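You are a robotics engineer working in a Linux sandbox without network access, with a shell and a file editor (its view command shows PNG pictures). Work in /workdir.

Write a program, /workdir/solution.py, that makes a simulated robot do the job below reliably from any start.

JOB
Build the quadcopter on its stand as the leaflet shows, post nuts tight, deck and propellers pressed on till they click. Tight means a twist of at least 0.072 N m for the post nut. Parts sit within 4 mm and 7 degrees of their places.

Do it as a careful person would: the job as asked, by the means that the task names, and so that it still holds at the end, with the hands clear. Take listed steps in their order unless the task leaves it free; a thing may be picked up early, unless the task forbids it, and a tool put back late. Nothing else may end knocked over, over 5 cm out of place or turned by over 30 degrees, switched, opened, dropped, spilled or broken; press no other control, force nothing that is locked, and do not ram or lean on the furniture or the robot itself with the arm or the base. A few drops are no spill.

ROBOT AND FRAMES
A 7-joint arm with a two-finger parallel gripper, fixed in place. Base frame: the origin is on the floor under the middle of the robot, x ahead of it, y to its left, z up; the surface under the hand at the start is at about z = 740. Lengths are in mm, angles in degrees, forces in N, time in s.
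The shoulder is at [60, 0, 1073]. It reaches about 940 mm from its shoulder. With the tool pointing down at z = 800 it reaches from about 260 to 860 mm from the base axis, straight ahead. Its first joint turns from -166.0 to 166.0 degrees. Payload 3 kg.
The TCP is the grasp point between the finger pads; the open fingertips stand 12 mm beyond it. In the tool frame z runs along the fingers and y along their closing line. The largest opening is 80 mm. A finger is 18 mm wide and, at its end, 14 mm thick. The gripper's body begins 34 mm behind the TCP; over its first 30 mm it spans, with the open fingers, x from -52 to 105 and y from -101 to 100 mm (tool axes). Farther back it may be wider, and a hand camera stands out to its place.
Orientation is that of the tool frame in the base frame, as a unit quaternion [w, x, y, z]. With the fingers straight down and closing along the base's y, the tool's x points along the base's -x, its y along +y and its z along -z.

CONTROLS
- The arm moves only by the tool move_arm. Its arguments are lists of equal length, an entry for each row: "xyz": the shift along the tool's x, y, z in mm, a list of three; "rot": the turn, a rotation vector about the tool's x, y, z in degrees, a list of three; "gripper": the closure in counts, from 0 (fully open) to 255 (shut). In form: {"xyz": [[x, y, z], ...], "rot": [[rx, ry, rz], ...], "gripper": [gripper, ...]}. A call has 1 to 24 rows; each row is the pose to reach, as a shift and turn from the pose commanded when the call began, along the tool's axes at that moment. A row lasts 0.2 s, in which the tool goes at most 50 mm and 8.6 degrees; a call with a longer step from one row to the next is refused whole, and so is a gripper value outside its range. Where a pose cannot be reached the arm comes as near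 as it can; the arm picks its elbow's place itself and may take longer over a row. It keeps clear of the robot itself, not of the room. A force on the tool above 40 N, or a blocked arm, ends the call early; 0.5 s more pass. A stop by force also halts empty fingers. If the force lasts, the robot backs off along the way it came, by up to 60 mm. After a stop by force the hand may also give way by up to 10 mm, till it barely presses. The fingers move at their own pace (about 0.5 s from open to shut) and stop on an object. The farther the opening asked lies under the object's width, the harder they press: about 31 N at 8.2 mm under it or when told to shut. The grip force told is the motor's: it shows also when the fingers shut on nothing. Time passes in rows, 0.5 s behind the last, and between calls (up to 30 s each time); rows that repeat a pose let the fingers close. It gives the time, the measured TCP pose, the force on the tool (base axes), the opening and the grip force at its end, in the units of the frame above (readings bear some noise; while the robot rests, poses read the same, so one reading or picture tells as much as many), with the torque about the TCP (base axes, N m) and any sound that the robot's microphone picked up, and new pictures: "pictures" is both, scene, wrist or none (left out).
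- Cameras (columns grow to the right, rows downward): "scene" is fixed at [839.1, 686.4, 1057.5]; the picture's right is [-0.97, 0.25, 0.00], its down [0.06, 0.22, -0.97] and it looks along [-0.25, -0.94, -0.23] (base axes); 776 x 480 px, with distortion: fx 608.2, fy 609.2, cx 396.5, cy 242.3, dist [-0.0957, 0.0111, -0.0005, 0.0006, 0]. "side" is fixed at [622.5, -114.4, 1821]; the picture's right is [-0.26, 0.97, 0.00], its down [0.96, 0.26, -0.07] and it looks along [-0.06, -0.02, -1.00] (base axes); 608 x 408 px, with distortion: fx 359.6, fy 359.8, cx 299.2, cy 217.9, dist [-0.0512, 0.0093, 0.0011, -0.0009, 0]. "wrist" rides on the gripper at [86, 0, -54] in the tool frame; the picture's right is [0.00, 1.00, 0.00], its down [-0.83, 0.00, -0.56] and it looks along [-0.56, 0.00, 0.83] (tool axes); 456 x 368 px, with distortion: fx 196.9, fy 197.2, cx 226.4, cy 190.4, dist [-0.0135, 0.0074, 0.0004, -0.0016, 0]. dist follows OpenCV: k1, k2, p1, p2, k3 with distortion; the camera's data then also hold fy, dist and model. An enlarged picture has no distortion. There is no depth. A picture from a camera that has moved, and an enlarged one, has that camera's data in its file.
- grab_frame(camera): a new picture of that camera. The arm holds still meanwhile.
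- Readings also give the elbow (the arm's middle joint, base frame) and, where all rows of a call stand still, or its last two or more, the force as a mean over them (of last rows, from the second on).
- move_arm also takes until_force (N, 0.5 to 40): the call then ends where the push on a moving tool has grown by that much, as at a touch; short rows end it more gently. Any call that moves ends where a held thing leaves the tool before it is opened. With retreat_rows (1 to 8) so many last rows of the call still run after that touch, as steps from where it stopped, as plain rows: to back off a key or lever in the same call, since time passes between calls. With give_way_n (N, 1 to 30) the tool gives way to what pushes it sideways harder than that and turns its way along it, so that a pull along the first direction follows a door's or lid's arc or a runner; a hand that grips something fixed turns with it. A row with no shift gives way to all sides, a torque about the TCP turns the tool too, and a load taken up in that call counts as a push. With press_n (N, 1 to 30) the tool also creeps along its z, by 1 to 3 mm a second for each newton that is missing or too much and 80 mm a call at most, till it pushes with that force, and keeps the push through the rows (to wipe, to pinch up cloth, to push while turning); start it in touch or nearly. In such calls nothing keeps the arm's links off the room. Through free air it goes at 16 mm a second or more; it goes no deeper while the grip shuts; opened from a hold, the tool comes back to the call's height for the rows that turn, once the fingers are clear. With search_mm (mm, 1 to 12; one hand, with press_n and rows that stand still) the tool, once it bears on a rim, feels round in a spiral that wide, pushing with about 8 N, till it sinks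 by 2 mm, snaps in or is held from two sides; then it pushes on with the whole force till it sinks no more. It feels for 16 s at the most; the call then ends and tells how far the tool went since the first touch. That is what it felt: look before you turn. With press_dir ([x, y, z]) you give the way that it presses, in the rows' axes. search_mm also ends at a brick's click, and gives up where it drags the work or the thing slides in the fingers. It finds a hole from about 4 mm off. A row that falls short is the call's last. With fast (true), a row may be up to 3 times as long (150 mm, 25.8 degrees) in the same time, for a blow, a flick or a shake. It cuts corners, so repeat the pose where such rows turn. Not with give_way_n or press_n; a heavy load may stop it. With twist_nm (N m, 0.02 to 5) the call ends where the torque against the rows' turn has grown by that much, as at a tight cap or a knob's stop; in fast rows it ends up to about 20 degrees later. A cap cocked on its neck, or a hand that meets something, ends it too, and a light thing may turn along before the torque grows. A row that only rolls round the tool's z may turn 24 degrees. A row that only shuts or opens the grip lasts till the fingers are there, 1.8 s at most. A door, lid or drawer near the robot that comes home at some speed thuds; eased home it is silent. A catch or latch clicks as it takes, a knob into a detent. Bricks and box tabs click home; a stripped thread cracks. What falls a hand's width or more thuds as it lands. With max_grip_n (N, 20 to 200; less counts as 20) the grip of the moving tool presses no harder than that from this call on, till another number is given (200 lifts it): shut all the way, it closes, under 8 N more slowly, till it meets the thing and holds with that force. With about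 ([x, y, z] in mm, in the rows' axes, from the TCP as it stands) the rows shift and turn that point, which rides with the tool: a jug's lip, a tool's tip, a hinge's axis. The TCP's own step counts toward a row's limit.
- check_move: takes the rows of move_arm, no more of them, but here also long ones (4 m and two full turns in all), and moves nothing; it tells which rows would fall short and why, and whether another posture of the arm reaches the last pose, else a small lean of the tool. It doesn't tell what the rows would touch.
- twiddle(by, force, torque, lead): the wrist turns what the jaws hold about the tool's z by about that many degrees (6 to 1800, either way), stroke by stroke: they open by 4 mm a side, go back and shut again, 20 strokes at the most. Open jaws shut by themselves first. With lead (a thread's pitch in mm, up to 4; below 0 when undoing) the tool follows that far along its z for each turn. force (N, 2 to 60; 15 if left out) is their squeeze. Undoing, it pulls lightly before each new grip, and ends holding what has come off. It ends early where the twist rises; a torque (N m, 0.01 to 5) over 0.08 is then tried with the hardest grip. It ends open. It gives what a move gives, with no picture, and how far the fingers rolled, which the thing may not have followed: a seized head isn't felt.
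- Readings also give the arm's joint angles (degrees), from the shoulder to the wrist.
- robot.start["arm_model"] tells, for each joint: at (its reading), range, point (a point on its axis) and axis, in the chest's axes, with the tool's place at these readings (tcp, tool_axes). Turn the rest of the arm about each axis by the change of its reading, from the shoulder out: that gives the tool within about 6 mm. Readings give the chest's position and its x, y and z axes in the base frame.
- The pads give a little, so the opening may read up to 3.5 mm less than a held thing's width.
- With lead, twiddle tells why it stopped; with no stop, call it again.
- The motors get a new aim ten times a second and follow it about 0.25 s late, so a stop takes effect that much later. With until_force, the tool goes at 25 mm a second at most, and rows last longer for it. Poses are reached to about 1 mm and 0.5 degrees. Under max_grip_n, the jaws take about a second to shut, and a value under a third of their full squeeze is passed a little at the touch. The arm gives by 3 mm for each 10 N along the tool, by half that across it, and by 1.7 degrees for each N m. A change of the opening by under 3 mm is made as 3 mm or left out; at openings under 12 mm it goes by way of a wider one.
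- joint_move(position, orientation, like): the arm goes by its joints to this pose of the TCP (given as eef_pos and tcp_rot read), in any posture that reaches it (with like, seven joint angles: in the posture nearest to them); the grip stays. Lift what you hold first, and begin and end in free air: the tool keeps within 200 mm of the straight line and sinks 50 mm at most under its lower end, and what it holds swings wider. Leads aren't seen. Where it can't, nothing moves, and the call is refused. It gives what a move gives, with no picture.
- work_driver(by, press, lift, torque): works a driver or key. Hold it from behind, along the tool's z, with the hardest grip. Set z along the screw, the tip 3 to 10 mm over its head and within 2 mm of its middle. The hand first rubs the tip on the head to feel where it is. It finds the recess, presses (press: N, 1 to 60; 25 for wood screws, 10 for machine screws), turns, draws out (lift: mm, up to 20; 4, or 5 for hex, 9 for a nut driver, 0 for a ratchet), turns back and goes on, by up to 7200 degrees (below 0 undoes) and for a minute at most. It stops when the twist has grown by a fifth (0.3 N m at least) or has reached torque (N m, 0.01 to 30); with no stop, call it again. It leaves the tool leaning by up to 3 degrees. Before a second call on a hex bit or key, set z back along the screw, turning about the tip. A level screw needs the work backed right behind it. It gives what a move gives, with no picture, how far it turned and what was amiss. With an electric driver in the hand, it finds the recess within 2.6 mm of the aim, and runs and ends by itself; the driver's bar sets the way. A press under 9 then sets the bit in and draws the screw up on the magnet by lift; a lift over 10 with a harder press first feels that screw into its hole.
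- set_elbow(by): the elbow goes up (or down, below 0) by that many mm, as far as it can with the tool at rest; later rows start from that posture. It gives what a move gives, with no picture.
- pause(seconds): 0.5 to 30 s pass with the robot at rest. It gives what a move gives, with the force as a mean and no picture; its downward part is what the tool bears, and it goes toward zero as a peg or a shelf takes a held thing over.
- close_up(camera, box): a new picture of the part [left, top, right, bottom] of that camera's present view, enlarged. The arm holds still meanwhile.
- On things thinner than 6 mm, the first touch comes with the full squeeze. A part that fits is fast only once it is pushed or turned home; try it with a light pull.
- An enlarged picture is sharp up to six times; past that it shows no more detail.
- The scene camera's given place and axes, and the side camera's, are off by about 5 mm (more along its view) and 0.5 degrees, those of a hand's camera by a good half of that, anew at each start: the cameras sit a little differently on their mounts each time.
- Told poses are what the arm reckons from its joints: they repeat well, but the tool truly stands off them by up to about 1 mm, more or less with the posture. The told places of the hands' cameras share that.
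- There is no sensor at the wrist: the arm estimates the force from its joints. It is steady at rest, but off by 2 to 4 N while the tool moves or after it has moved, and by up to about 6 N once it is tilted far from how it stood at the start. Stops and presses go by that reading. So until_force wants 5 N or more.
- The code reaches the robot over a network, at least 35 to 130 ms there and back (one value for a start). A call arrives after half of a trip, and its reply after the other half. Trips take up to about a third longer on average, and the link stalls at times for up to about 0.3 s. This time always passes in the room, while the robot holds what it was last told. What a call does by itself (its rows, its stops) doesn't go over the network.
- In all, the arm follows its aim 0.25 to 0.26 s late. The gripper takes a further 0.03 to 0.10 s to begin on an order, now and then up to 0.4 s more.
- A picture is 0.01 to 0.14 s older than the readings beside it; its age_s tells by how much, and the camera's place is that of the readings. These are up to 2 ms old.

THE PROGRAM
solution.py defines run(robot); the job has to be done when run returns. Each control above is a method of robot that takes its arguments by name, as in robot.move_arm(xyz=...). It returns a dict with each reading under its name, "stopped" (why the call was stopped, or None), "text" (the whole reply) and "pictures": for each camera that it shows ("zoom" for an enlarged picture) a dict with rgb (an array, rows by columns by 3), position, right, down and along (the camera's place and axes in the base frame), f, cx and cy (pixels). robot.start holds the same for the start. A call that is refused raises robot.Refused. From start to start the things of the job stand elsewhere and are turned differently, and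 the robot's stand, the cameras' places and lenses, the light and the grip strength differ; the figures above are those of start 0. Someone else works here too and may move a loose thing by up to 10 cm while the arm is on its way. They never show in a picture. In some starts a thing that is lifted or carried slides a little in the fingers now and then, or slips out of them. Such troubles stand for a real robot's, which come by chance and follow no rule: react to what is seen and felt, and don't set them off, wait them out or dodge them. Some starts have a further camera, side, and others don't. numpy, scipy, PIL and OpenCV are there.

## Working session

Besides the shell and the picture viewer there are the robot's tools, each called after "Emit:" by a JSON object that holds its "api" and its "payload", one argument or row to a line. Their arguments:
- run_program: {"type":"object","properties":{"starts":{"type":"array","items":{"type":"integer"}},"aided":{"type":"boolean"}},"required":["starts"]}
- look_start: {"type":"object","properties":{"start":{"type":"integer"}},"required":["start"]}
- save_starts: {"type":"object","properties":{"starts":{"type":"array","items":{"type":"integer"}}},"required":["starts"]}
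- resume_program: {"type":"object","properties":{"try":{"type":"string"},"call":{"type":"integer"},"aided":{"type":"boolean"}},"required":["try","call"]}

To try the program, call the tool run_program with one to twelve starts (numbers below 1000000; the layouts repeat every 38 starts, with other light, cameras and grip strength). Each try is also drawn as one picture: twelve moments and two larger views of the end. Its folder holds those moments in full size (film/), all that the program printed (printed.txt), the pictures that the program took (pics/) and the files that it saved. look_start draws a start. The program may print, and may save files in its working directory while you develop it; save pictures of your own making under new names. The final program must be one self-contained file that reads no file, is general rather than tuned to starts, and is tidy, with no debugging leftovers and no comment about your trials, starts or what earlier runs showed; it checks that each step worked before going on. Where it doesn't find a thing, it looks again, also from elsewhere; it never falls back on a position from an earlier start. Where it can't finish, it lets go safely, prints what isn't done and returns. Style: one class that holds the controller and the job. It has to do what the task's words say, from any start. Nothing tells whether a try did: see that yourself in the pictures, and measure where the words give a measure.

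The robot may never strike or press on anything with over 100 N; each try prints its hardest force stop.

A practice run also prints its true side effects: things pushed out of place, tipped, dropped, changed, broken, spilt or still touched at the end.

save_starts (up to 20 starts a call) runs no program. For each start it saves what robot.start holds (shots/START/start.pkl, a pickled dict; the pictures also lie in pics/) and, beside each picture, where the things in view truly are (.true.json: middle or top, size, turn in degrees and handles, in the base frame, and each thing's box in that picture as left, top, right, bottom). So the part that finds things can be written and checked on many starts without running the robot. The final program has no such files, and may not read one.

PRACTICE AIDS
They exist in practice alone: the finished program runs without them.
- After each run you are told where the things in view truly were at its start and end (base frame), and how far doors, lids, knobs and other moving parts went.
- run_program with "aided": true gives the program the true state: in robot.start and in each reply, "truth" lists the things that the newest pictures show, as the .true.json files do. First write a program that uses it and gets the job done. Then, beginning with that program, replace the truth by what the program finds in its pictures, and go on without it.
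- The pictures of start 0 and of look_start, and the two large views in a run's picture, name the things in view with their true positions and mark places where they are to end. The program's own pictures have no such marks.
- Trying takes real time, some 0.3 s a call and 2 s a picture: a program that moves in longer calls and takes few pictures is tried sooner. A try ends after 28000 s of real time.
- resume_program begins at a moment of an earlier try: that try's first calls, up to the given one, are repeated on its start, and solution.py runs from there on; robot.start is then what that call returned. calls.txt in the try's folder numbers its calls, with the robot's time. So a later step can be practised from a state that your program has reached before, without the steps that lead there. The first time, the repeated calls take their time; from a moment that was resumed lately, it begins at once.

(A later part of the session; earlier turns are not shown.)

```bash
cd /workdir; ls dev; wc -l dev/p*.py; cat /tmp/e1.py
```

```text
__pycache__
ba.py
c7.pkl
c7b.pkl
c7c.pkl
devrun.py
dims.py
droprun.py
droptest.py
ed.py
fitdev.py
geo.py
last.py
lg.sh
lib.py
mk.sh
off.py
ov.py
p1.py
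p2.py
p3.py
p4.py
p5.py
par.sh
plan.py
py
quad.py
replay.py
sev.py
shapes.py
sheet.py
srch.py
stub.py
why.py
x7.npy
   409 dev/p1.py
   621 dev/p2.py
   115 dev/p3.py
   639 dev/p4.py
   159 dev/p5.py
    43 dev/plan.py
  1986 total
from ed import *
sub('p2.py','''        cloud = self.obstacles()
        for detour, level in itertools.product((False, True), LEVELS):
''','''        # The elbow wanders off to the side while the wrist turns a nut.
        if abs(self.joints[2]) > 30:
            with contextlib.suppress(Refusal):
                self.command("set_elbow", by=300)
        cloud = self.obstacles()
        for detour, level in itertools.product((False, True), LEVELS):
''')
sub('p2.py','''        self.balked = []
''','''        self.balked = []
        self.suspects = []
''')
sub('p5.py','''        """Look over the bench again for the loose parts of some kinds."""
        near, wide = self.overview()
        self.take_stock(near, wide, kinds)
        self.carve(near + wide)
''','''        """Look over the bench again for the loose parts of some kinds. Returns the pictures."""
        near, wide = self.overview()
        self.take_stock(near, wide, kinds)
        self.carve(near + wide)
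        return near + wide
''')
sub('p4.py','''    def rummage(self, thing):
''','''    def suspect(self, kind, views):
        """Note a part that shows nowhere upright: at the largest new patch of its colours that is not yet searched."""
        colours, known = list(self.patterns[kind]["groups"])[:2], self.known()
        samples = np.array([self.sample(view, self.evidence(view, colours, known)[..., :-2] @ (1, 0.5)[:len(colours)], 8) for view in views])
        return samples

    def rummage(self, thing):
''')
```

```bash
cd /workdir; cat dev/p5.py
```

```text
    # ------------------------------------------------------------ the job

    def survey(self, kinds):
        """Look over the bench again for the loose parts of some kinds."""
        near, wide = self.overview()
        self.take_stock(near, wide, kinds)
        self.carve(near + wide)

    def get_ready(self):
        """Find the stand, calibrate the camera on it, and map the bench with its parts."""
        for _ in range(3):
            try:
                first = self.find_stand()
                near, wide = self.overview()
                self.calibrate(first + near)
                self.chart(near + wide)
                self.take_stock(near, wide, [kind for kind in SHAPES if kind != "nut"])
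                return self.carve(near + wide)
            except Setback as why:
                self.report(why)
        raise Setback("the bench could not be mapped")

    def twiddle(self, by, **options):
        """Turn the nut between the fingers. Returns how far they rolled, and whether the twist was reached."""
        reply = self.command("twiddle", by=by, lead=PITCH * np.sign(by), **options)
        self.opening = self.width
        return abs(reply.get("fingers rolled", 0.0)), "torque" in str(reply["stopped"])

    def tighten(self):
        """Run the held nut down its post until it is tight, and let it go. One that binds is taken off again."""
        held, self.held, turned = self.held, None, 0.0
        for twist in TWISTS:
            rolled, tight = self.twiddle(1800, torque=twist)
            turned += rolled
            if tight and turned > RUN_DOWN:
                self.held = held
                return self.let_go(2)
        for _ in range(3):
            self.twiddle(-1800)
            if abs(self.width - held["width"]) < 3:
                self.held, self.opening = held, 0
                raise Setback("the nut did not run down its post")
        raise Stuck("a nut neither goes down its post nor comes off")

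    def press_on(self, thing, force):
        """Press the middle of a seated part with the shut fingertips."""
        face = thing["pose"] @ pose(z=PRESS_FACE[family(thing["kind"])])
        cloud, turn = self.nearby(face[:3, 3]), yaw_of(self.tool) - yaw_of(face)
        for lean, yaw in itertools.product((0, 12, -12), sorted(QUARTERS, key=lambda yaw: abs(wrap(yaw - turn)))):
            tool = pose(*face[:3, 3], yaw_of(face) + yaw, lean) @ DOWN @ pose(9 * np.sign(lean), 0, -12)
            if self.ease(raised(tool, 3), 0, cloud) > 1:
                self.travel(raised(tool, 35))
                self.jaws(0)
                self.settle(raised(tool, 5))
                self.descend(raised(tool, -3), 6.0)
                self.push(force, 10)
                self.glide(raised(self.tool, HOVER), 15.0)
                self.jaws(40)
                return
        raise Setback(f"the fingers have no room over the {thing['kind']}")

    def press_home(self):
        """Press the held part on until it clicks: the deck in the grip, else with the fingertips after letting go."""
        if self.held["kind"] == "deck" and not self.clicked:
            self.push(25, 10)
        thing = self.let_go(2)
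        self.loose.append(thing)
        for force in (25, 30, 30):
            if not self.clicked:
                self.press_on(thing, force)
        if not self.clicked:
            raise Setback(f"the {thing['kind']} does not click")
        self.forget(thing)
        return thing

    def recover(self):
        """Lift the hand clear, put down what it still holds, and open it."""
        self.glide(raised(self.tool, max(0.0, self.table + 110 - self.tool[2, 3])), 15.0)
        if self.held:
            self.set_down()
        self.jaws(80)

    def report(self, why):
        print("Trying again:", why)

    def install(self, kind, seats, fasten=None):
        """Fit a part of a kind in one of some seats, check it, and try again after setbacks. Returns the part."""
        for attempt in range(8):
            try:
                if attempt:
                    self.recover()
                if attempt in (3, 6):
                    self.survey(list(SHAPES))
                self.make_way({"kind": kind, "pose": seats[0][0]["pose"] @ seats[0][1]})
                base, offset = self.fetch(kind, seats)
                self.insert(base, offset)
                thing = fasten() if fasten else self.let_go(2)
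            except Setback as why:
                self.report(why)
                continue
            seated = self.inspect(thing, base["pose"] @ offset)
            if seated or fasten:
                if not seated:
                    thing["pose"] = base["pose"] @ offset
                    print(f"The {kind} is fastened, but the pictures do not confirm its place.")
                self.built.append(thing)
                return thing
            self.report(f"the {kind} does not sit right")
            self.loose.append(thing)
        raise Setback(f"the {kind} could not be fitted")

    def build(self):
        """The leaflet's steps."""
        stand = {"kind": "stand", "pose": self.stand}
        plate = self.install("plate", [(stand, pose(z=19.3))])
        arms = {yaw: self.install(kind, [(plate, pose(yaw=yaw) @ pose(58.15, 0, 3.2))])
                for kind, yaw in (("red arm", 45), ("red arm", 315), ("black arm", 135), ("black arm", 225))}
        self.install("power board", [(plate, pose(z=7.6, yaw=yaw)) for yaw in QUARTERS])
        for post in QUARTERS:
            seats = [(plate, pose(yaw=post) @ pose(20, 20, 10.9, yaw)) for yaw in range(0, 360, 45)]
            self.install("nut", seats, self.tighten)
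        self.install("camera", [(plate, pose(48, 0, 3.1))])
        self.install("autopilot", [(plate, pose(z=26.8))])
        deck = self.install("deck", [(plate, pose(z=34.7, yaw=yaw)) for yaw in ENDS], self.press_home)
        self.install("battery", [(deck, pose(z=3.8, yaw=yaw)) for yaw in ENDS])
        for corner, colour in ((45, "white"), (225, "white"), (135, "orange"), (315, "orange")):
            seats = [(arms[corner], pose(54.9, 0, 23.3, yaw)) for yaw in ENDS]
            self.install(colour + " propeller", seats, self.press_home)

    def retire(self):
        """End with empty, open fingers high over the bench. A part that finds no free place is set down below."""
        for _ in range(3):
            try:
                self.recover()
                self.glide(raised(self.tool, max(0.0, self.table + 220 - self.tool[2, 3])))
                return
            except Setback as why:
                self.report(why)
        if self.held:
            with contextlib.suppress(Setback):
                self.descend(raised(self.tool, self.table + 12 - self.tool[2, 3]), stride=3.0)
                self.let_go()

    def work(self):
        """Do the job as far as it goes, and tell what is left."""
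        try:
            self.get_ready()
            self.build()
        except Exception as why:  # Whatever ends the job early, the hand still has to get clear.
            print("Giving up:", why)
        self.retire()
        left = {kind: COUNTS.get(kind, 1) - sum(thing["kind"] == kind for thing in self.built) for kind in SHAPES}
        left = [f"{count} x {kind}" for kind, count in left.items() if count and kind != "lying nut"]
        print("Not fitted: " + ", ".join(left) if left else "The quadcopter is built.")


def run(robot):
    QuadcopterBuilder(robot).work()
```

```bash
cd /workdir; cat dev/p2.py
```

```text
# ---------------------------------------------------------------- the robot and the kit

TABLE = 740.0
DOWN = pose(pitch=180)
TIP = np.array([0.0, 0.0, 12.0])
# The first joint's true limit to the left, where the arm meets the post on the robot's own stand.
LEFTMOST = 116.0
MAT_COLOUR = np.array([130.0, 152.0, 170.0])
# The cells of the bench's map, and the middles of the pictures that cover it, in the stand's axes (x to its front).
CELL = 4.0
GRID = np.mgrid[-560:400:CELL, -660:660:CELL, 0:1].transpose(1, 2, 3, 0)[:, :, 0]
OVERVIEW = np.array([(90, -310), (90, 0), (90, 310), (-160, 310), (-160, 0), (-160, -310)])

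# Ranges of hue, saturation and value once the picture is balanced on the blue mat.
COLOURS = {
    "red": [((342, 373), (0.33, 1), (45, 999))],
    "orange": [((13, 32), (0.6, 1), (100, 999))],
    "brass": [((36, 70), (0.55, 1), (35, 999)), ((45, 70), (0.25, 1), (50, 999))],
    "wood": [((24, 50), (0.28, 0.64), (70, 999))],
    "green": [((105, 163), (0.27, 1), (35, 999))],
    "teal": [((165, 197), (0.4, 1), (35, 999))],
    "blue": [((214, 250), (0.4, 1), (45, 999))],
    "mat": [((180, 240), (0.08, 0.5), (55, 999))],
    "table": [((20, 58), (0.2, 0.85), (40, 999))],
    "white": [((0, 360), (0, 0.11), (135, 999)), ((0, 120), (0, 0.2), (135, 999))],
    "grey": [((0, 360), (0, 0.25), (45, 135))],
    "black": [((0, 360), (0, 0.26), (0, 104)), ((0, 360), (0, 0.14), (0, 140)), ((0, 360), (0, 1), (0, 34))],
    "steel": [((0, 360), (0, 0.16), (0, 999))],
    "label": [((0, 360), (0, 0.17), (0, 999)), ((0, 360), (0, 0.3), (0, 70))],
}

# The hand without its fingers, as boxes (x0, x1, y0, y1, z0, z1) in the tool's axes.
HAND = np.array([(-24, 24, -102, 102, -60, -34), (-32, 32, -104, 104, -115, -50), (-53, -24, -21, 21, -90, -44),
                 (70, 108, -16, 16, -90, -49), (24, 80, -8, 8, -105, -62), (-50, 50, -50, 50, -270, -100),
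                 (-88, 0, -88, 45, -160, -108)], float)
HAND_CORNERS = np.array([corner for sides in HAND.reshape(-1, 3, 2) for corner in itertools.product(*sides)])

# An upright nut's pose in the axes of one that lies on its side.
NUT_ON_SIDE = pose(z=7, pitch=90) @ pose(z=-8)
SHAPES = {"plate": plate_shape(), "red arm": arm_shape("red"), "black arm": arm_shape("black"),
          "power board": power_shape(), "nut": nut_shape(), "lying nut": moved(NUT_ON_SIDE, nut_shape()),
          "camera": camera_shape(), "autopilot": autopilot_shape(), "deck": deck_shape(), "battery": battery_shape(),
          "white propeller": propeller_shape("white", -1), "orange propeller": propeller_shape("orange", 1)}
COUNTS = {"red arm": 2, "black arm": 2, "nut": 4, "lying nut": 4, "white propeller": 2, "orange propeller": 2}

# For each part, by the last word of its name: the grips to fit it with, and further ones that only serve to shift it.
ROUND, LEANS = range(0, 360, 30), (0, 15, -15, 30, -28, 42)
GRIPS = {
    "plate": grips(55.8, (-3, 0.2), (0, 12, -12, 24, -24), leans=LEANS),
    "arm": grips(14.2, (1.2,), leans=LEANS),
    "board": crosswise(grips(53.9, (-2.5, 0.2), (0, 8, -8))),
    "nut": grips(14, (4,), yaws=ROUND),
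    "lying nut": grips(14, (0.8,), (4,), (0,), (45,)),
    "camera": grips(19.1, (10.2,)),
    "autopilot": crosswise(grips(53.8, (-2.5, 0.2), (0, 8, -8))),
    "deck": grips(33.6, (5.2,)),
    "battery": grips(26.2, (13.6,), (0, 10, -10)) + grips(59.4, (13.6,), yaws=SIDES),
    "propeller": grips(14, (2,), leans=(0, 15, -15, 30)),
}
SHIFTS = {
    "plate": (grips(55.8, (-3, 0.2), (0, 24, -24, 45, -45), leans=LEANS)
              + crosswise(grips(44.1, (6,), (20, -20), leans=LEANS))
              + grips(27.4, (4.5,), (48,), leans=LEANS) + grips(27.4, (4.5,), (48,), SIDES, LEANS)),
    "arm": grips(27.2, (8,), (54.9,), ROUND, LEANS) + grips(14.2, (0.8,), leans=LEANS),
    "board": grips(53.9, (-2.5, 0.2), yaws=QUARTERS, leans=LEANS),
    "nut": grips(14, (4, 9), yaws=ROUND, leans=LEANS),
    "lying nut": grips(14, (1.5, 4), (0, -5, 5), leans=LEANS) + grips(28.1, (1.5, 4), (6,), SIDES, LEANS),
    "camera": grips(19.1, (6, 13), leans=LEANS) + grips(28, (9,), (4.5,), SIDES, LEANS),
    "autopilot": grips(53.8, (-2.5, 0.2), yaws=QUARTERS, leans=LEANS),
    "deck": grips(33.6, (5.2,), (0, 15, -15), leans=LEANS) + grips(67.4, (2,), yaws=SIDES, leans=LEANS),
    "battery": grips(26.2, (10,), (0, 15, -15), leans=LEANS) + grips(59.4, (12,), yaws=SIDES, leans=LEANS),
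    "propeller": grips(14, (2, 5), leans=LEANS) + grips(14, (7.9,)),
}

# The thick middles at which parts that have tipped over are rolled back.
HUBS = {"arm": (54.9, 0, 11), "propeller": (0, 0, 7)}

# How far above its seat a part first meets its guides.
ENTRY = {"plate": 7, "arm": 16, "board": 12, "nut": 9, "camera": 8.5, "autopilot": 12, "deck": 5, "battery": 12.5,
         "propeller": 8.5}
# How far above its seat a first touch may leave a part, and from how high it may be let go.
SHORT = {"nut": 6.6, "deck": 3.2, "propeller": 4.5}
DROP = {"arm": 4.5}
# How far the hand stays above a grip or a seat on its way there, and the heights over the table at which it may travel.
HOVER = 45.0
LEVELS = (0, 75, 90, 110, 140, 170, 250, 330)
# The height of the face on which a part is pressed home.
PRESS_FACE = {"deck": 3.5, "propeller": 13.6}
# The twists asked of a nut, call by call: 0.072 N m is tight, and a weak grip may slip at the higher ones.
TWISTS = (0.1, 0.1, 0.1, 0.09, 0.082)
# The pitch of the posts' thread, and the least turn that runs a nut down.
PITCH, RUN_DOWN = 0.7, 1700
# Ways to look at a spot, as (slant of the line of sight, lean of the tool), and first guesses of how a part may lie.
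AIMS = [(3, 15), (15, 10), (28, 0), (38, 0), (38, -15), (50, -25)]
LIES = [np.eye(4), pose(z=10), pose(z=5, roll=12), pose(z=5, roll=-12), pose(z=5, pitch=8), pose(z=5, pitch=-8),
        pose(z=3, roll=25), pose(z=3, roll=-25)]
# The turns that lay a part on each of its six sides, in four headings.
WAYS_UP = Rotation.create_group("O")


def family(kind):
    return kind if kind in GRIPS else kind.split()[-1]


def guises(kind):
    """The kinds under which a part may be seen."""
    return ("lying nut", "nut") if kind.endswith("nut") else (kind,)


class Setback(Exception):
    """A step did not work out."""


class Refusal(Setback):
    """The robot would not carry out an order, or has no way to."""


class Stuck(Exception):
    """The job cannot go on."""


class QuadcopterBuilder:
    """The controller of the arm and its camera, and the job."""

    def __init__(self, robot):
        self.robot = robot
        start = robot.start
        self.note(start)
        self.opening = 80.0
        arm = start["arm_model"]
        self.arm = {key: np.array(arm[key], float) for key in ("at", "range", "point", "axis")}
        self.arm["axis"] /= norm(self.arm["axis"], axis=1)[:, None]
        self.arm["point"] += start["chest position"]
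        self.arm["range"][0, 1] = LEFTMOST
        self.arm["tool"] = self.frame(np.add(arm["tcp"], start["chest position"]), arm["tool_axes"])
        self.shoulder = self.arm["point"][0]
        wide = start["pictures"]["wrist"]
        self.wide = {"f": wide["f"], "centre": np.array([wide["cx"], wide["cy"]]), "size": wide["rgb"].shape[1::-1]}
        self.eye = inv(self.tool) @ self.frame(wide["position"], [wide[k] for k in ("right", "down", "along")])
        self.mount = np.eye(4)
        self.gains = np.ones(3)
        self.models = {kind: model_of(shape) for kind, shape in SHAPES.items()}
        self.models["stand"] = model_of(stand_shape(), 3.0)
        self.patterns = {kind: pattern_of(shape, 2.0) for kind, shape in SHAPES.items()}
        self.patterns["stand"] = pattern_of(stand_shape(), 5.0)
        self.models["stack"] = model_of(plate_shape() + around(QUARTERS, moved(pose(20, 20, 10), nut_shape())))
        self.models["leaflet"] = model_of(bar([(0, 0), (-185, 0), (-185, 260)], 210, None), 6.0)
        self.models["pads"] = pads_model()
        self.stand = None
        self.table = TABLE
        self.scenery = np.zeros((0, 3))
        self.regions = {}
        self.leaflet = None
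        self.loose = []
        self.built = []
        self.held = None
        self.clicked = False
        self.balked = []
        self.random = np.random.default_rng(0)
        self.offsets = itertools.cycle([(0, 0), (-40, 50), (30, -50)])

    # ------------------------------------------------------------ kinematics

    @staticmethod
    def frame(position, axes):
        T = np.eye(4)
        T[:3, :3], T[:3, 3] = Rotation.from_matrix(np.array(axes, float).T).as_matrix(), position
        return T

    def forward(self, joints):
        """The tool's pose, and a point and the axis of each joint."""
        T, points, axes = np.eye(4), [], []
        for point, axis, angle in zip(self.arm["point"], self.arm["axis"], np.radians(joints - self.arm["at"])):
            points.append(apply(T, point))
            axes.append(T[:3, :3] @ axis)
            turn = np.eye(4)
            turn[:3, :3] = cv2.Rodrigues(axis * angle)[0]
            turn[:3, 3] = point - turn[:3, :3] @ point
            T = T @ turn
        return T @ self.arm["tool"], np.array(points), np.array(axes)

    def bearing(self, point):
        return np.degrees(np.arctan2(point[1] - self.shoulder[1], point[0] - self.shoulder[0]))

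    def posture(self, goal, seed=None, spare=1.0):
        """Joint angles with the elbow up that reach a pose and keep off the joints' limits, or None."""
        low, high = (self.arm["range"] + spare * np.array([8, 6, 8, 4, 12, 8, 10])[:, None] * (1, -1)).T
        middle, free = (low[6] + high[6]) / 2, [0, 1, 3, 4, 5, 6]
        bearing = self.bearing(apply(goal, (0, 0, -200)))
        joints = np.array([bearing, 20, 0, 110, 0, 50, bearing - yaw_of(goal)]) if seed is None else seed.copy()
        for _ in range(25):
            T, points, axes = self.forward(joints)
            miss = np.r_[goal[:3, 3] - T[:3, 3], 300 * cv2.Rodrigues(goal[:3, :3] @ T[:3, :3].T)[0].ravel()]
            if norm(miss) < 0.3:
                if seed is None:
                    joints[6] = middle + wrap(joints[6] - middle)
                return joints if np.all((joints > low) & (joints < high)) else None
            J = np.c_[np.cross(axes, T[:3, 3] - points), 300 * axes].T[:, free]
            step = np.degrees(np.linalg.solve(J.T @ J + 100 * np.eye(6), J.T @ miss))
            joints[free] += step * min(1.0, 25 / np.abs(step).max())
        return None

    # ------------------------------------------------------------ room for the hand

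    def obstacles(self, but=None):
        """Points on everything that the hand must keep off."""
        things = self.loose + self.built + ([] if self.stand is None else [{"kind": "stand", "pose": self.stand}])
        return np.vstack([self.scenery] + [self.cloud(thing) for thing in things if thing is not but])

    def room(self, tool, opening, cloud, carried=False, fingers=True):
        """The gap between the hand at a pose and the nearest of some points; below zero where they meet."""
        half = opening / 2
        boxes = [HAND]
        if fingers:
            for y0, y1, x, z0, z1 in ((0, 14, 9, -34, 12), (0, 20, 10.5, -34, -6), (0, 26, 10.5, -34, -14)):
                boxes.append([(-x, x, half + y0, half + y1, z0, z1), (-x, x, -half - y1, -half - y0, z0, z1)])
        if carried and self.held:
            corners = apply(self.held["pose"], self.models[self.held["kind"]]["corners"])
            boxes.append([np.c_[corners.min(0), corners.max(0)].ravel()])
        boxes = np.vstack(boxes).reshape(-1, 3, 2)
        local = apply(inv(tool), cloud)
        gap = 30.0
        local = local[np.all((local > boxes[..., 0].min(0) - gap) & (local < boxes[..., 1].max(0) + gap), axis=1)]
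        for sides in boxes:
            near = local[local[:, 2] < sides[2, 1] + gap]
            beyond = np.maximum(sides[:, 0] - near, near - sides[:, 1])
            gap = (norm(np.maximum(beyond, 0), axis=1) + np.minimum(beyond.max(1), 0)).min(initial=gap)
        return min(gap, apply(tool, HAND_CORNERS)[:, 2].min() - self.table)

    # ------------------------------------------------------------ motion

    def note(self, reply):
        """Keep the readings of a reply."""
        w, x, y, z = reply["tcp_rot"]
        self.tool = self.frame(reply["eef_pos"], Rotation.from_quat([x, y, z, w]).as_matrix().T)
        self.joints = np.array(reply["joint angles"], float)
        self.width = reply["gripper_width"]
        self.force = np.array(reply["wrist_force"], float)
        self.rested = False
        return reply

    def command(self, name, **arguments):
        """Give an order and keep the readings. Notices a catch that takes or pops, and a part that gets away."""
        try:
            reply = self.note(getattr(self.robot, name)(**arguments))
        except self.robot.Refused as why:
            raise Refusal(f"an order was refused: {why}")
        heard = str(reply.get("heard"))
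        self.clicked = (self.clicked or "snap" in heard or "click" in heard) and "pop" not in heard
        if self.held and ("left the tool" in str(reply["stopped"]) or self.width < self.held["width"] - 5):
            held, self.held = self.held, None
            place = self.tool @ held["pose"]
            place = pose(*place[:2, 3], self.table, yaw_of(place))
            self.loose.append({"kind": held["kind"], "pose": place, "fallen": True})
            self.jaws(min(80.0, held["width"] + 5))
            raise Setback(f"the {held['kind']} slipped out of the fingers")
        return reply

    def rows(self, steps, **options):
        """One call of move_arm, through shifts and turns in the tool's axes."""
        closure = int(round(np.clip(255 * (1 - self.opening / 80), 0, 255)))
        steps = np.array(steps, float)
        return self.command("move_arm", xyz=steps[:, :3].tolist(), rot=steps[:, 3:].tolist(),
                            gripper=[closure] * len(steps), **options)

    def glide(self, goal, stride=35.0, **options):
        """Go to a pose along a straight line. With a force limit the move may end at a touch."""
        while True:
            step = step_of(inv(self.tool) @ goal)
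            count = int(max(norm(step[:3]) / stride, norm(step[3:]) / 7)) + 1
            reply = self.rows([step * (k + 1) / count for k in range(min(count, 24))], **options)
            if reply["stopped"] and "until_force" not in options:
                raise Setback("a move was stopped: " + reply["stopped"])
            if count <= 24 or reply["stopped"]:
                return reply

    def settle(self, goal, within=0.25):
        """Go to a pose and take out what is left of the error."""
        for _ in range(4):
            self.glide(goal, 20.0)
            miss = step_of(inv(self.tool) @ goal)
            if norm(miss[:3]) < within and norm(miss[3:]) < within:
                return
        if norm(miss[:3]) > 2 or norm(miss[3:]) > 2:
            raise Setback("the arm does not reach a pose")
< truncated lines 288-380 >
...with contextlib.suppress(Refusal):
                    return self.travel(tool)
        raise Setback("no place to look from")

    def balance(self, view):
        """Set the colour gains so that the mat, the bluest large thing in a picture, has its known colour."""
        pixels = view["smooth"][::3, ::3].reshape(-1, 3)
        pixels = pixels[pixels.min(1) > 60]
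        if len(pixels) > 500:
            order = np.argsort(pixels[:, 2] / pixels[:, 0])
            self.gains = MAT_COLOUR / np.median(pixels[order[int(0.75 * len(order)):int(0.95 * len(order))]], axis=0)
            view["masks"] = {}

    def mask(self, view, colour):
        """Where a picture shows a colour; never on the fingers."""
        masks = view["masks"]
        if not masks:
            masks["hsv"] = cv2.cvtColor((view["smooth"] * self.gains).astype(np.float32), cv2.COLOR_RGB2HSV)
            masks["fingers"] = np.zeros(view["smooth"].shape[:2], np.uint8)
            for points, _ in finger_shape(view["width"]):
                outline = project(view, apply(inv(view["told"] @ self.mount) @ view["tool"], points))
                cv2.fillConvexPoly(masks["fingers"], cv2.convexHull(outline.astype(np.int32)), 1)
        if colour not in masks:
            hue, saturation, value = cv2.split(masks["hsv"])
            found = np.zeros(hue.shape, bool)
            for (h0, h1), (s0, s1), (v0, v1) in COLOURS[colour]:
                found |= (((hue - h0) % 360 <= h1 - h0) & (saturation >= s0) & (saturation <= s1)
                          & (value >= v0) & (value <= v1))
            masks[colour] = cv2.GaussianBlur((found & (masks["fingers"] == 0)).astype(np.float32), (0, 0), 0.8)
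        return masks[colour]

    def ground(self, view, pixels, height):
        """Where the rays of some pixels meet a level plane."""
        camera = view["told"] @ self.mount
        rays = np.c_[(pixels - view["centre"]) / view["f"], np.ones(len(pixels))] @ camera[:3, :3].T
        return camera[:3, 3] + rays * ((height - camera[2, 3]) / np.minimum(rays[:, 2], -0.05))[:, None]

    # ------------------------------------------------------------ finding by colour

    def likeness(self, pattern, view, spots, level, count=70):
        """How well a pattern fits a picture at spots (x, y of its anchor, and yaw), from 0 to 1."""
        world = inv(view["told"] @ self.mount).astype(np.float32)
        spots = np.asarray(spots, np.float32)
        cos, sin = np.cos(np.radians(spots[:, 2:])), np.sin(np.radians(spots[:, 2:]))

        def share(points, image):
            x, y, z = (points[:count] - (*pattern["anchor"][:2], -level)).astype(np.float32).T
            X, Y = spots[:, :1] + cos * x - sin * y, spots[:, 1:2] + sin * x + cos * y
            u, v, w = (row[0] * X + row[1] * Y + (row[2] * z + row[3]) for row in world[:3])
            scale = np.float32(view["f"]) / np.maximum(w, 1)
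            u, v = u * scale + np.float32(view["centre"][0]), v * scale + np.float32(view["centre"][1])
            return np.concatenate([cv2.remap(image, u[k:k + 30000], v[k:k + 30000], cv2.INTER_LINEAR).mean(1)
                                   for k in range(0, len(u), 30000)])

        inside = np.prod([(0.08 + 0.92 * share(points, self.mask(view, colour))) ** weight
                          for weight, (colour, points) in zip(pattern["weights"], pattern["groups"].items())], axis=0)
        return inside * (1 - share(pattern["ring"], self.mask(view, next(iter(pattern["groups"])))))

    def spot(self, name, view, allowed=None, most=4, known=()):
        """The best places of a pattern in a picture, apart from known things, as (likeness, pose on the table)."""
        pattern, level = self.patterns[name], self.table
        cell, anchor = pattern["cell"], pattern["anchor"]
        main_colour = self.mask(view, next(iter(pattern["groups"]))) > 0.6
        rows, columns = np.nonzero(main_colour & ~grown(self.outline(view, known), 2))
        places = self.ground(view, np.c_[columns, rows], level + anchor[2])
        if allowed is not None:
            places = places[allowed(places)]
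        places = np.unique(np.round(places[:, :2] / (1.7 * cell)), axis=0) * 1.7 * cell
        if not len(places):
            return []
        spots = np.c_[np.repeat(places, 45, axis=0), np.tile(np.arange(0, 360, 8), len(places))]
        spots = spots[np.argsort(-self.likeness(pattern, view, spots, level, 12))[:4000]]
        spots = spots[np.argsort(-self.likeness(pattern, view, spots, level))]
        middle = complex(*(pattern["middle"] - anchor)[:2])
        found = []
        while len(spots) and len(found) < most:
            middles = spots[:, 0] + 1j * spots[:, 1] + middle * np.exp(1j * np.radians(spots[:, 2]))
            found.append(max((self.polish(pattern, view, middles[0], spots[0, 2] + turn, level) for turn in QUARTERS),
                             key=lambda item: item[0]))
            spots = spots[np.abs(middles - middles[0]) > 8 * cell]
        return sorted(found, key=lambda item: -item[0])

    def polish(self, pattern, view, middle, yaw, level):
        """The best place of a pattern near a guess of its middle (as x + iy) and yaw."""
        moves = np.array(list(itertools.product((0, -1, 1), repeat=3))) * (pattern["cell"], pattern["cell"], 4)
        best, lever = np.array([middle.real, middle.imag, yaw]), complex(*(pattern["anchor"] - pattern["middle"])[:2])
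        for size in (1, 1, 1, 0.5, 0.5, 0.25):
            tries = best + size * moves
            anchors = tries[:, 0] + 1j * tries[:, 1] + lever * np.exp(1j * np.radians(tries[:, 2]))
            scores = self.likeness(pattern, view, np.c_[anchors.real, anchors.imag, tries[:, 2]], level)
            best = tries[scores.argmax()]
        return float(scores.max()), pose(*best[:2], level, best[2]) @ pose(*-pattern["middle"][:2])

    # ------------------------------------------------------------ measuring by edges

    def visible(self, model, T, view, blockers=()):
        """The edge points of a model that a picture should show. Blockers are things that may hide them."""
        camera = view["told"] @ self.mount
        local = inv(camera) @ T
        points, index = model["points"], showing(model, inv(local)[:3, 3])
        pixels = project(view, apply(local, points[index]))
        index = index[((pixels > 4) & (pixels < np.array(view["tone"].shape[1::-1]) - 5)).all(1)]
        screens = [(planes_of(finger_shape(view["width"] + 1.6)), view["tool"], 0.7)]
        screens += [(self.models[other["kind"]]["hulls"], other["pose"], -0.12) for other in blockers]
        screens += [(self.models[other["kind"]]["hulls"], other["pose"], 0.7) for other in view["held"]]
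        for hulls, place, margin in screens:
            back = inv(place)
            index = index[~hidden(hulls, apply(back @ T, points[index]), apply(back, camera[:3, 3]), margin)]
        return index

    @staticmethod
    def nearest_edges(view, pixels, across, reach):
        """For each pixel, the offset along a direction to the most likely edge, and that edge's strength."""
        offsets = np.arange(-np.ceil(reach) - 2, np.ceil(reach) + 2.5)
        line = pixels[:, None] + offsets[None, :, None] * across[:, None]
        along = across[:, None, ::-1] * (1, -1)
        profile = sum(cv2.remap(view["tone"], (line + k * along).astype(np.float32), None, cv2.INTER_LINEAR,
                                borderMode=cv2.BORDER_REPLICATE) for k in (-1.5, 0, 1.5)) / 3
        slope = norm(profile[:, 2:] - profile[:, :-2], axis=2)
        before, here, after = slope[:, :-2], slope[:, 1:-1], slope[:, 2:]
        strength = here * ((here >= before) & (here > after))
        best = np.arange(len(pixels)), (np.sqrt(strength) * np.exp(-(offsets[2:-2] / reach) ** 2)).argmax(1)
        bend = np.minimum(before[best] - 2 * here[best] + after[best], -1e-6)
        return offsets[2:-2][best[1]] + np.clip((before[best] - after[best]) / bend / 2, -0.5, 0.5), strength[best]

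    def fit(self, model, T, views, slack, reaches=(2, 1.3, 0.8, 0.5, 0.35), blockers=(), play=()):
        """Fit a model's pose to the edges in pictures, within reaches that shrink from pass to pass.

        slack tells how far the pose may be off along and about its own axes. With such a play of the camera's
        mount, that is fitted too. Returns the pose and the share of the model's edges that the pictures show there.
        """
        jobs = [(view, self.visible(model, T, view, blockers)) for view in views]
        jobs = [(view, index) for view, index in jobs if len(index) > 8]
        if not jobs:
            return T, 0.0
        prior = 0.5 / np.maximum(np.r_[slack, play], 1e-3) ** 2
        total = np.zeros(len(prior))
        for reach in reaches:
            blocks = []
            for view, index in jobs:
                local = inv(view["told"] @ self.mount) @ T
                points = apply(local, model["points"][index])
                pixels = project(view, points)
                along = project(view, points + 0.1 * model["along"][index] @ local[:3, :3].T) - pixels
                across = along[:, ::-1] * (1, -1) / (norm(along, axis=1)[:, None] + 1e-9)
                scale = view["f"] / np.median(points[:, 2])
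                offset, strength = self.nearest_edges(view, pixels, across, max(2.0, reach * scale))
                pull = np.c_[across, -np.sum(across * points[:, :2], axis=1) / points[:, 2]] * view["f"] / points[:, 2:]
                own = pull @ local[:3, :3]
                rates = [own, np.radians(np.cross(model["points"][index], own))]
                rates += [-pull, -np.radians(np.cross(points, pull))] if play else []
                blocks.append((np.hstack(rates) / scale, offset / scale, model["weight"][index],
                               np.clip((strength - 0.03) / 0.15, 0, 1),
                               np.full(len(index), max(0.5 / scale, reach / 4))))
            J, miss, weight, strength, spread = (np.concatenate(column) for column in zip(*blocks))
            step = np.zeros(len(prior))
            for loose in (2, 2, 1, 1, 1):
                trust = weight * strength / (1 + ((miss - J @ step) / spread / loose) ** 2) ** 2
                step = np.linalg.solve(J.T @ (J * trust[:, None]) + np.diag(prior),
                                       J.T @ (trust * miss) - prior * total)
            total += step
            T = T @ nudge(step)
            if play:
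                self.mount = self.mount @ nudge(step[6:])
        shown = (np.abs(miss - J @ step) < 2.5 * spread) * np.minimum(2 * strength, 1)
        return T, float(weight @ shown / weight.sum())

    def best_fit(self, model, guesses, *how):
        """The fit that the pictures show best, out of those from several first guesses."""
        return max((self.fit(model, guess, *how) for guess in guesses), key=lambda item: item[1])

    # ------------------------------------------------------------ getting to know the bench

    def find_stand(self):
        """Scan the room from above until the stand shows. Returns a picture of it."""
        self.glide(raised(self.tool, max(0, TABLE + 330 - self.tool[2, 3])))
        first = np.clip(self.bearing(self.tool[:3, 3]), -25, 70)
        bearings = sorted((-105, -65, -25, 15, 55, 95, 135), key=lambda bearing: abs(bearing - first))
        in_reach = lambda points: norm(points[:, :2] - self.shoulder[:2], axis=1) < 800
        for radius, bearing in itertools.product((480, 620), bearings):
            point = apply(pose(*self.shoulder[:2], TABLE, bearing), (radius, 0, 0))
            joints = self.posture(self.viewpoint(point, 420, bearing, 10, 18))
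            if joints is None:
                continue
            with contextlib.suppress(Refusal):
                self.swing(joints)
            view = self.shoot()
            self.balance(view)
            for score, place in self.spot("stand", view, lambda p: in_reach(p) & (norm(p - point, axis=1) < 420), 1):
                if score < 0.4:
                    continue
                with contextlib.suppress(Setback):
                    self.look_down(place[:3, 3], 400, [(10, 15), (25, 0)])
                view = self.shoot(place[:3, 3], 200)
                self.balance(view)
                for score, place in self.spot("stand", view, in_reach, 1):
                    place, shown = self.fit(self.models["stand"], place, [view], (5, 5, 0, 0, 0, 3), (6, 4, 3, 2, 1.5))
                    if score > 0.5 and shown > 0.5:
                        self.stand = place
                        return [view]
        raise Setback("the stand is not to be seen")

    def calibrate(self, views):
        """See the stand from several sides, and fit the camera's mount: its aim by that, its place by the fingers."""
        model, centre = self.models["stand"], apply(self.stand, (0, 0, 15))
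        corners = apply(self.stand, model["corners"])
        for turn, distance, slant, lean in ((-95, 230, 22, 0), (-30, 300, 38, 0), (30, 210, 15, 10), (100, 240, 22, 0),
                                            (185, 220, 20, 0)):
            tool = self.viewpoint(centre, distance, self.bearing(centre) + turn, slant, lean)
            if self.posture(tool) is not None:
                self.travel(tool)
                views = views + [self.shoot(corners, 6)]
        misses = [step_of(inv(view["reading"] @ self.eye) @ view["told"]) for view in views]
        self.eye = self.eye @ nudge(np.mean(misses, axis=0))
        view = self.see_pads()
        for _ in range(3):
            self.fit_pads(view, [(0, 0, 0)])
            self.stand, shown = self.fit(model, self.stand, views, (5, 5, 5, 0.2, 0.2, 3), (5, 4, 3, 2, 1.5, 1, 0.7),
                                         play=(0, 0, 0, 1, 1, 1))
        if shown < 0.45:
            raise Setback("the stand does not look as it should")
        self.table = self.stand[2, 3]

    def see_pads(self):
        """A picture in which the open fingers' pads stand out against the bench, and are found."""
        for away in (0, 90, 180):
            self.look_down(self.stand[:3, 3], 170, [(50, 0), (40, 0), (28, 0)], away)
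            view = {**self.shoot(apply(self.tool, [(0, -50, 4), (0, 50, 4)]), 14), "width": 200}
            if self.fit_pads(view, itertools.product((-5, -2.5, 0, 2.5, 5), (-5, -2.5, 0, 2.5, 5), (-8, -4, 0, 4, 8))):
                return view
        raise Setback("the fingers do not show well")

    def fit_pads(self, view, shifts):
        """Shift the camera's mount so that the pads show where they are. Tells whether they were found."""
        camera = view["told"] @ self.mount
        guesses = [camera @ pose(*shift) @ inv(camera) @ view["tool"] for shift in shifts]
        T, shown = self.best_fit(self.models["pads"], guesses, [view], (3, 3, 3, 0.6, 0, 0.6),
                                 (2.5, 1.7, 1, 0.6, 0.4, 0.3))
        if shown > 0.8:
            self.mount = inv(view["told"]) @ view["tool"] @ inv(T) @ camera
        return shown > 0.8
```

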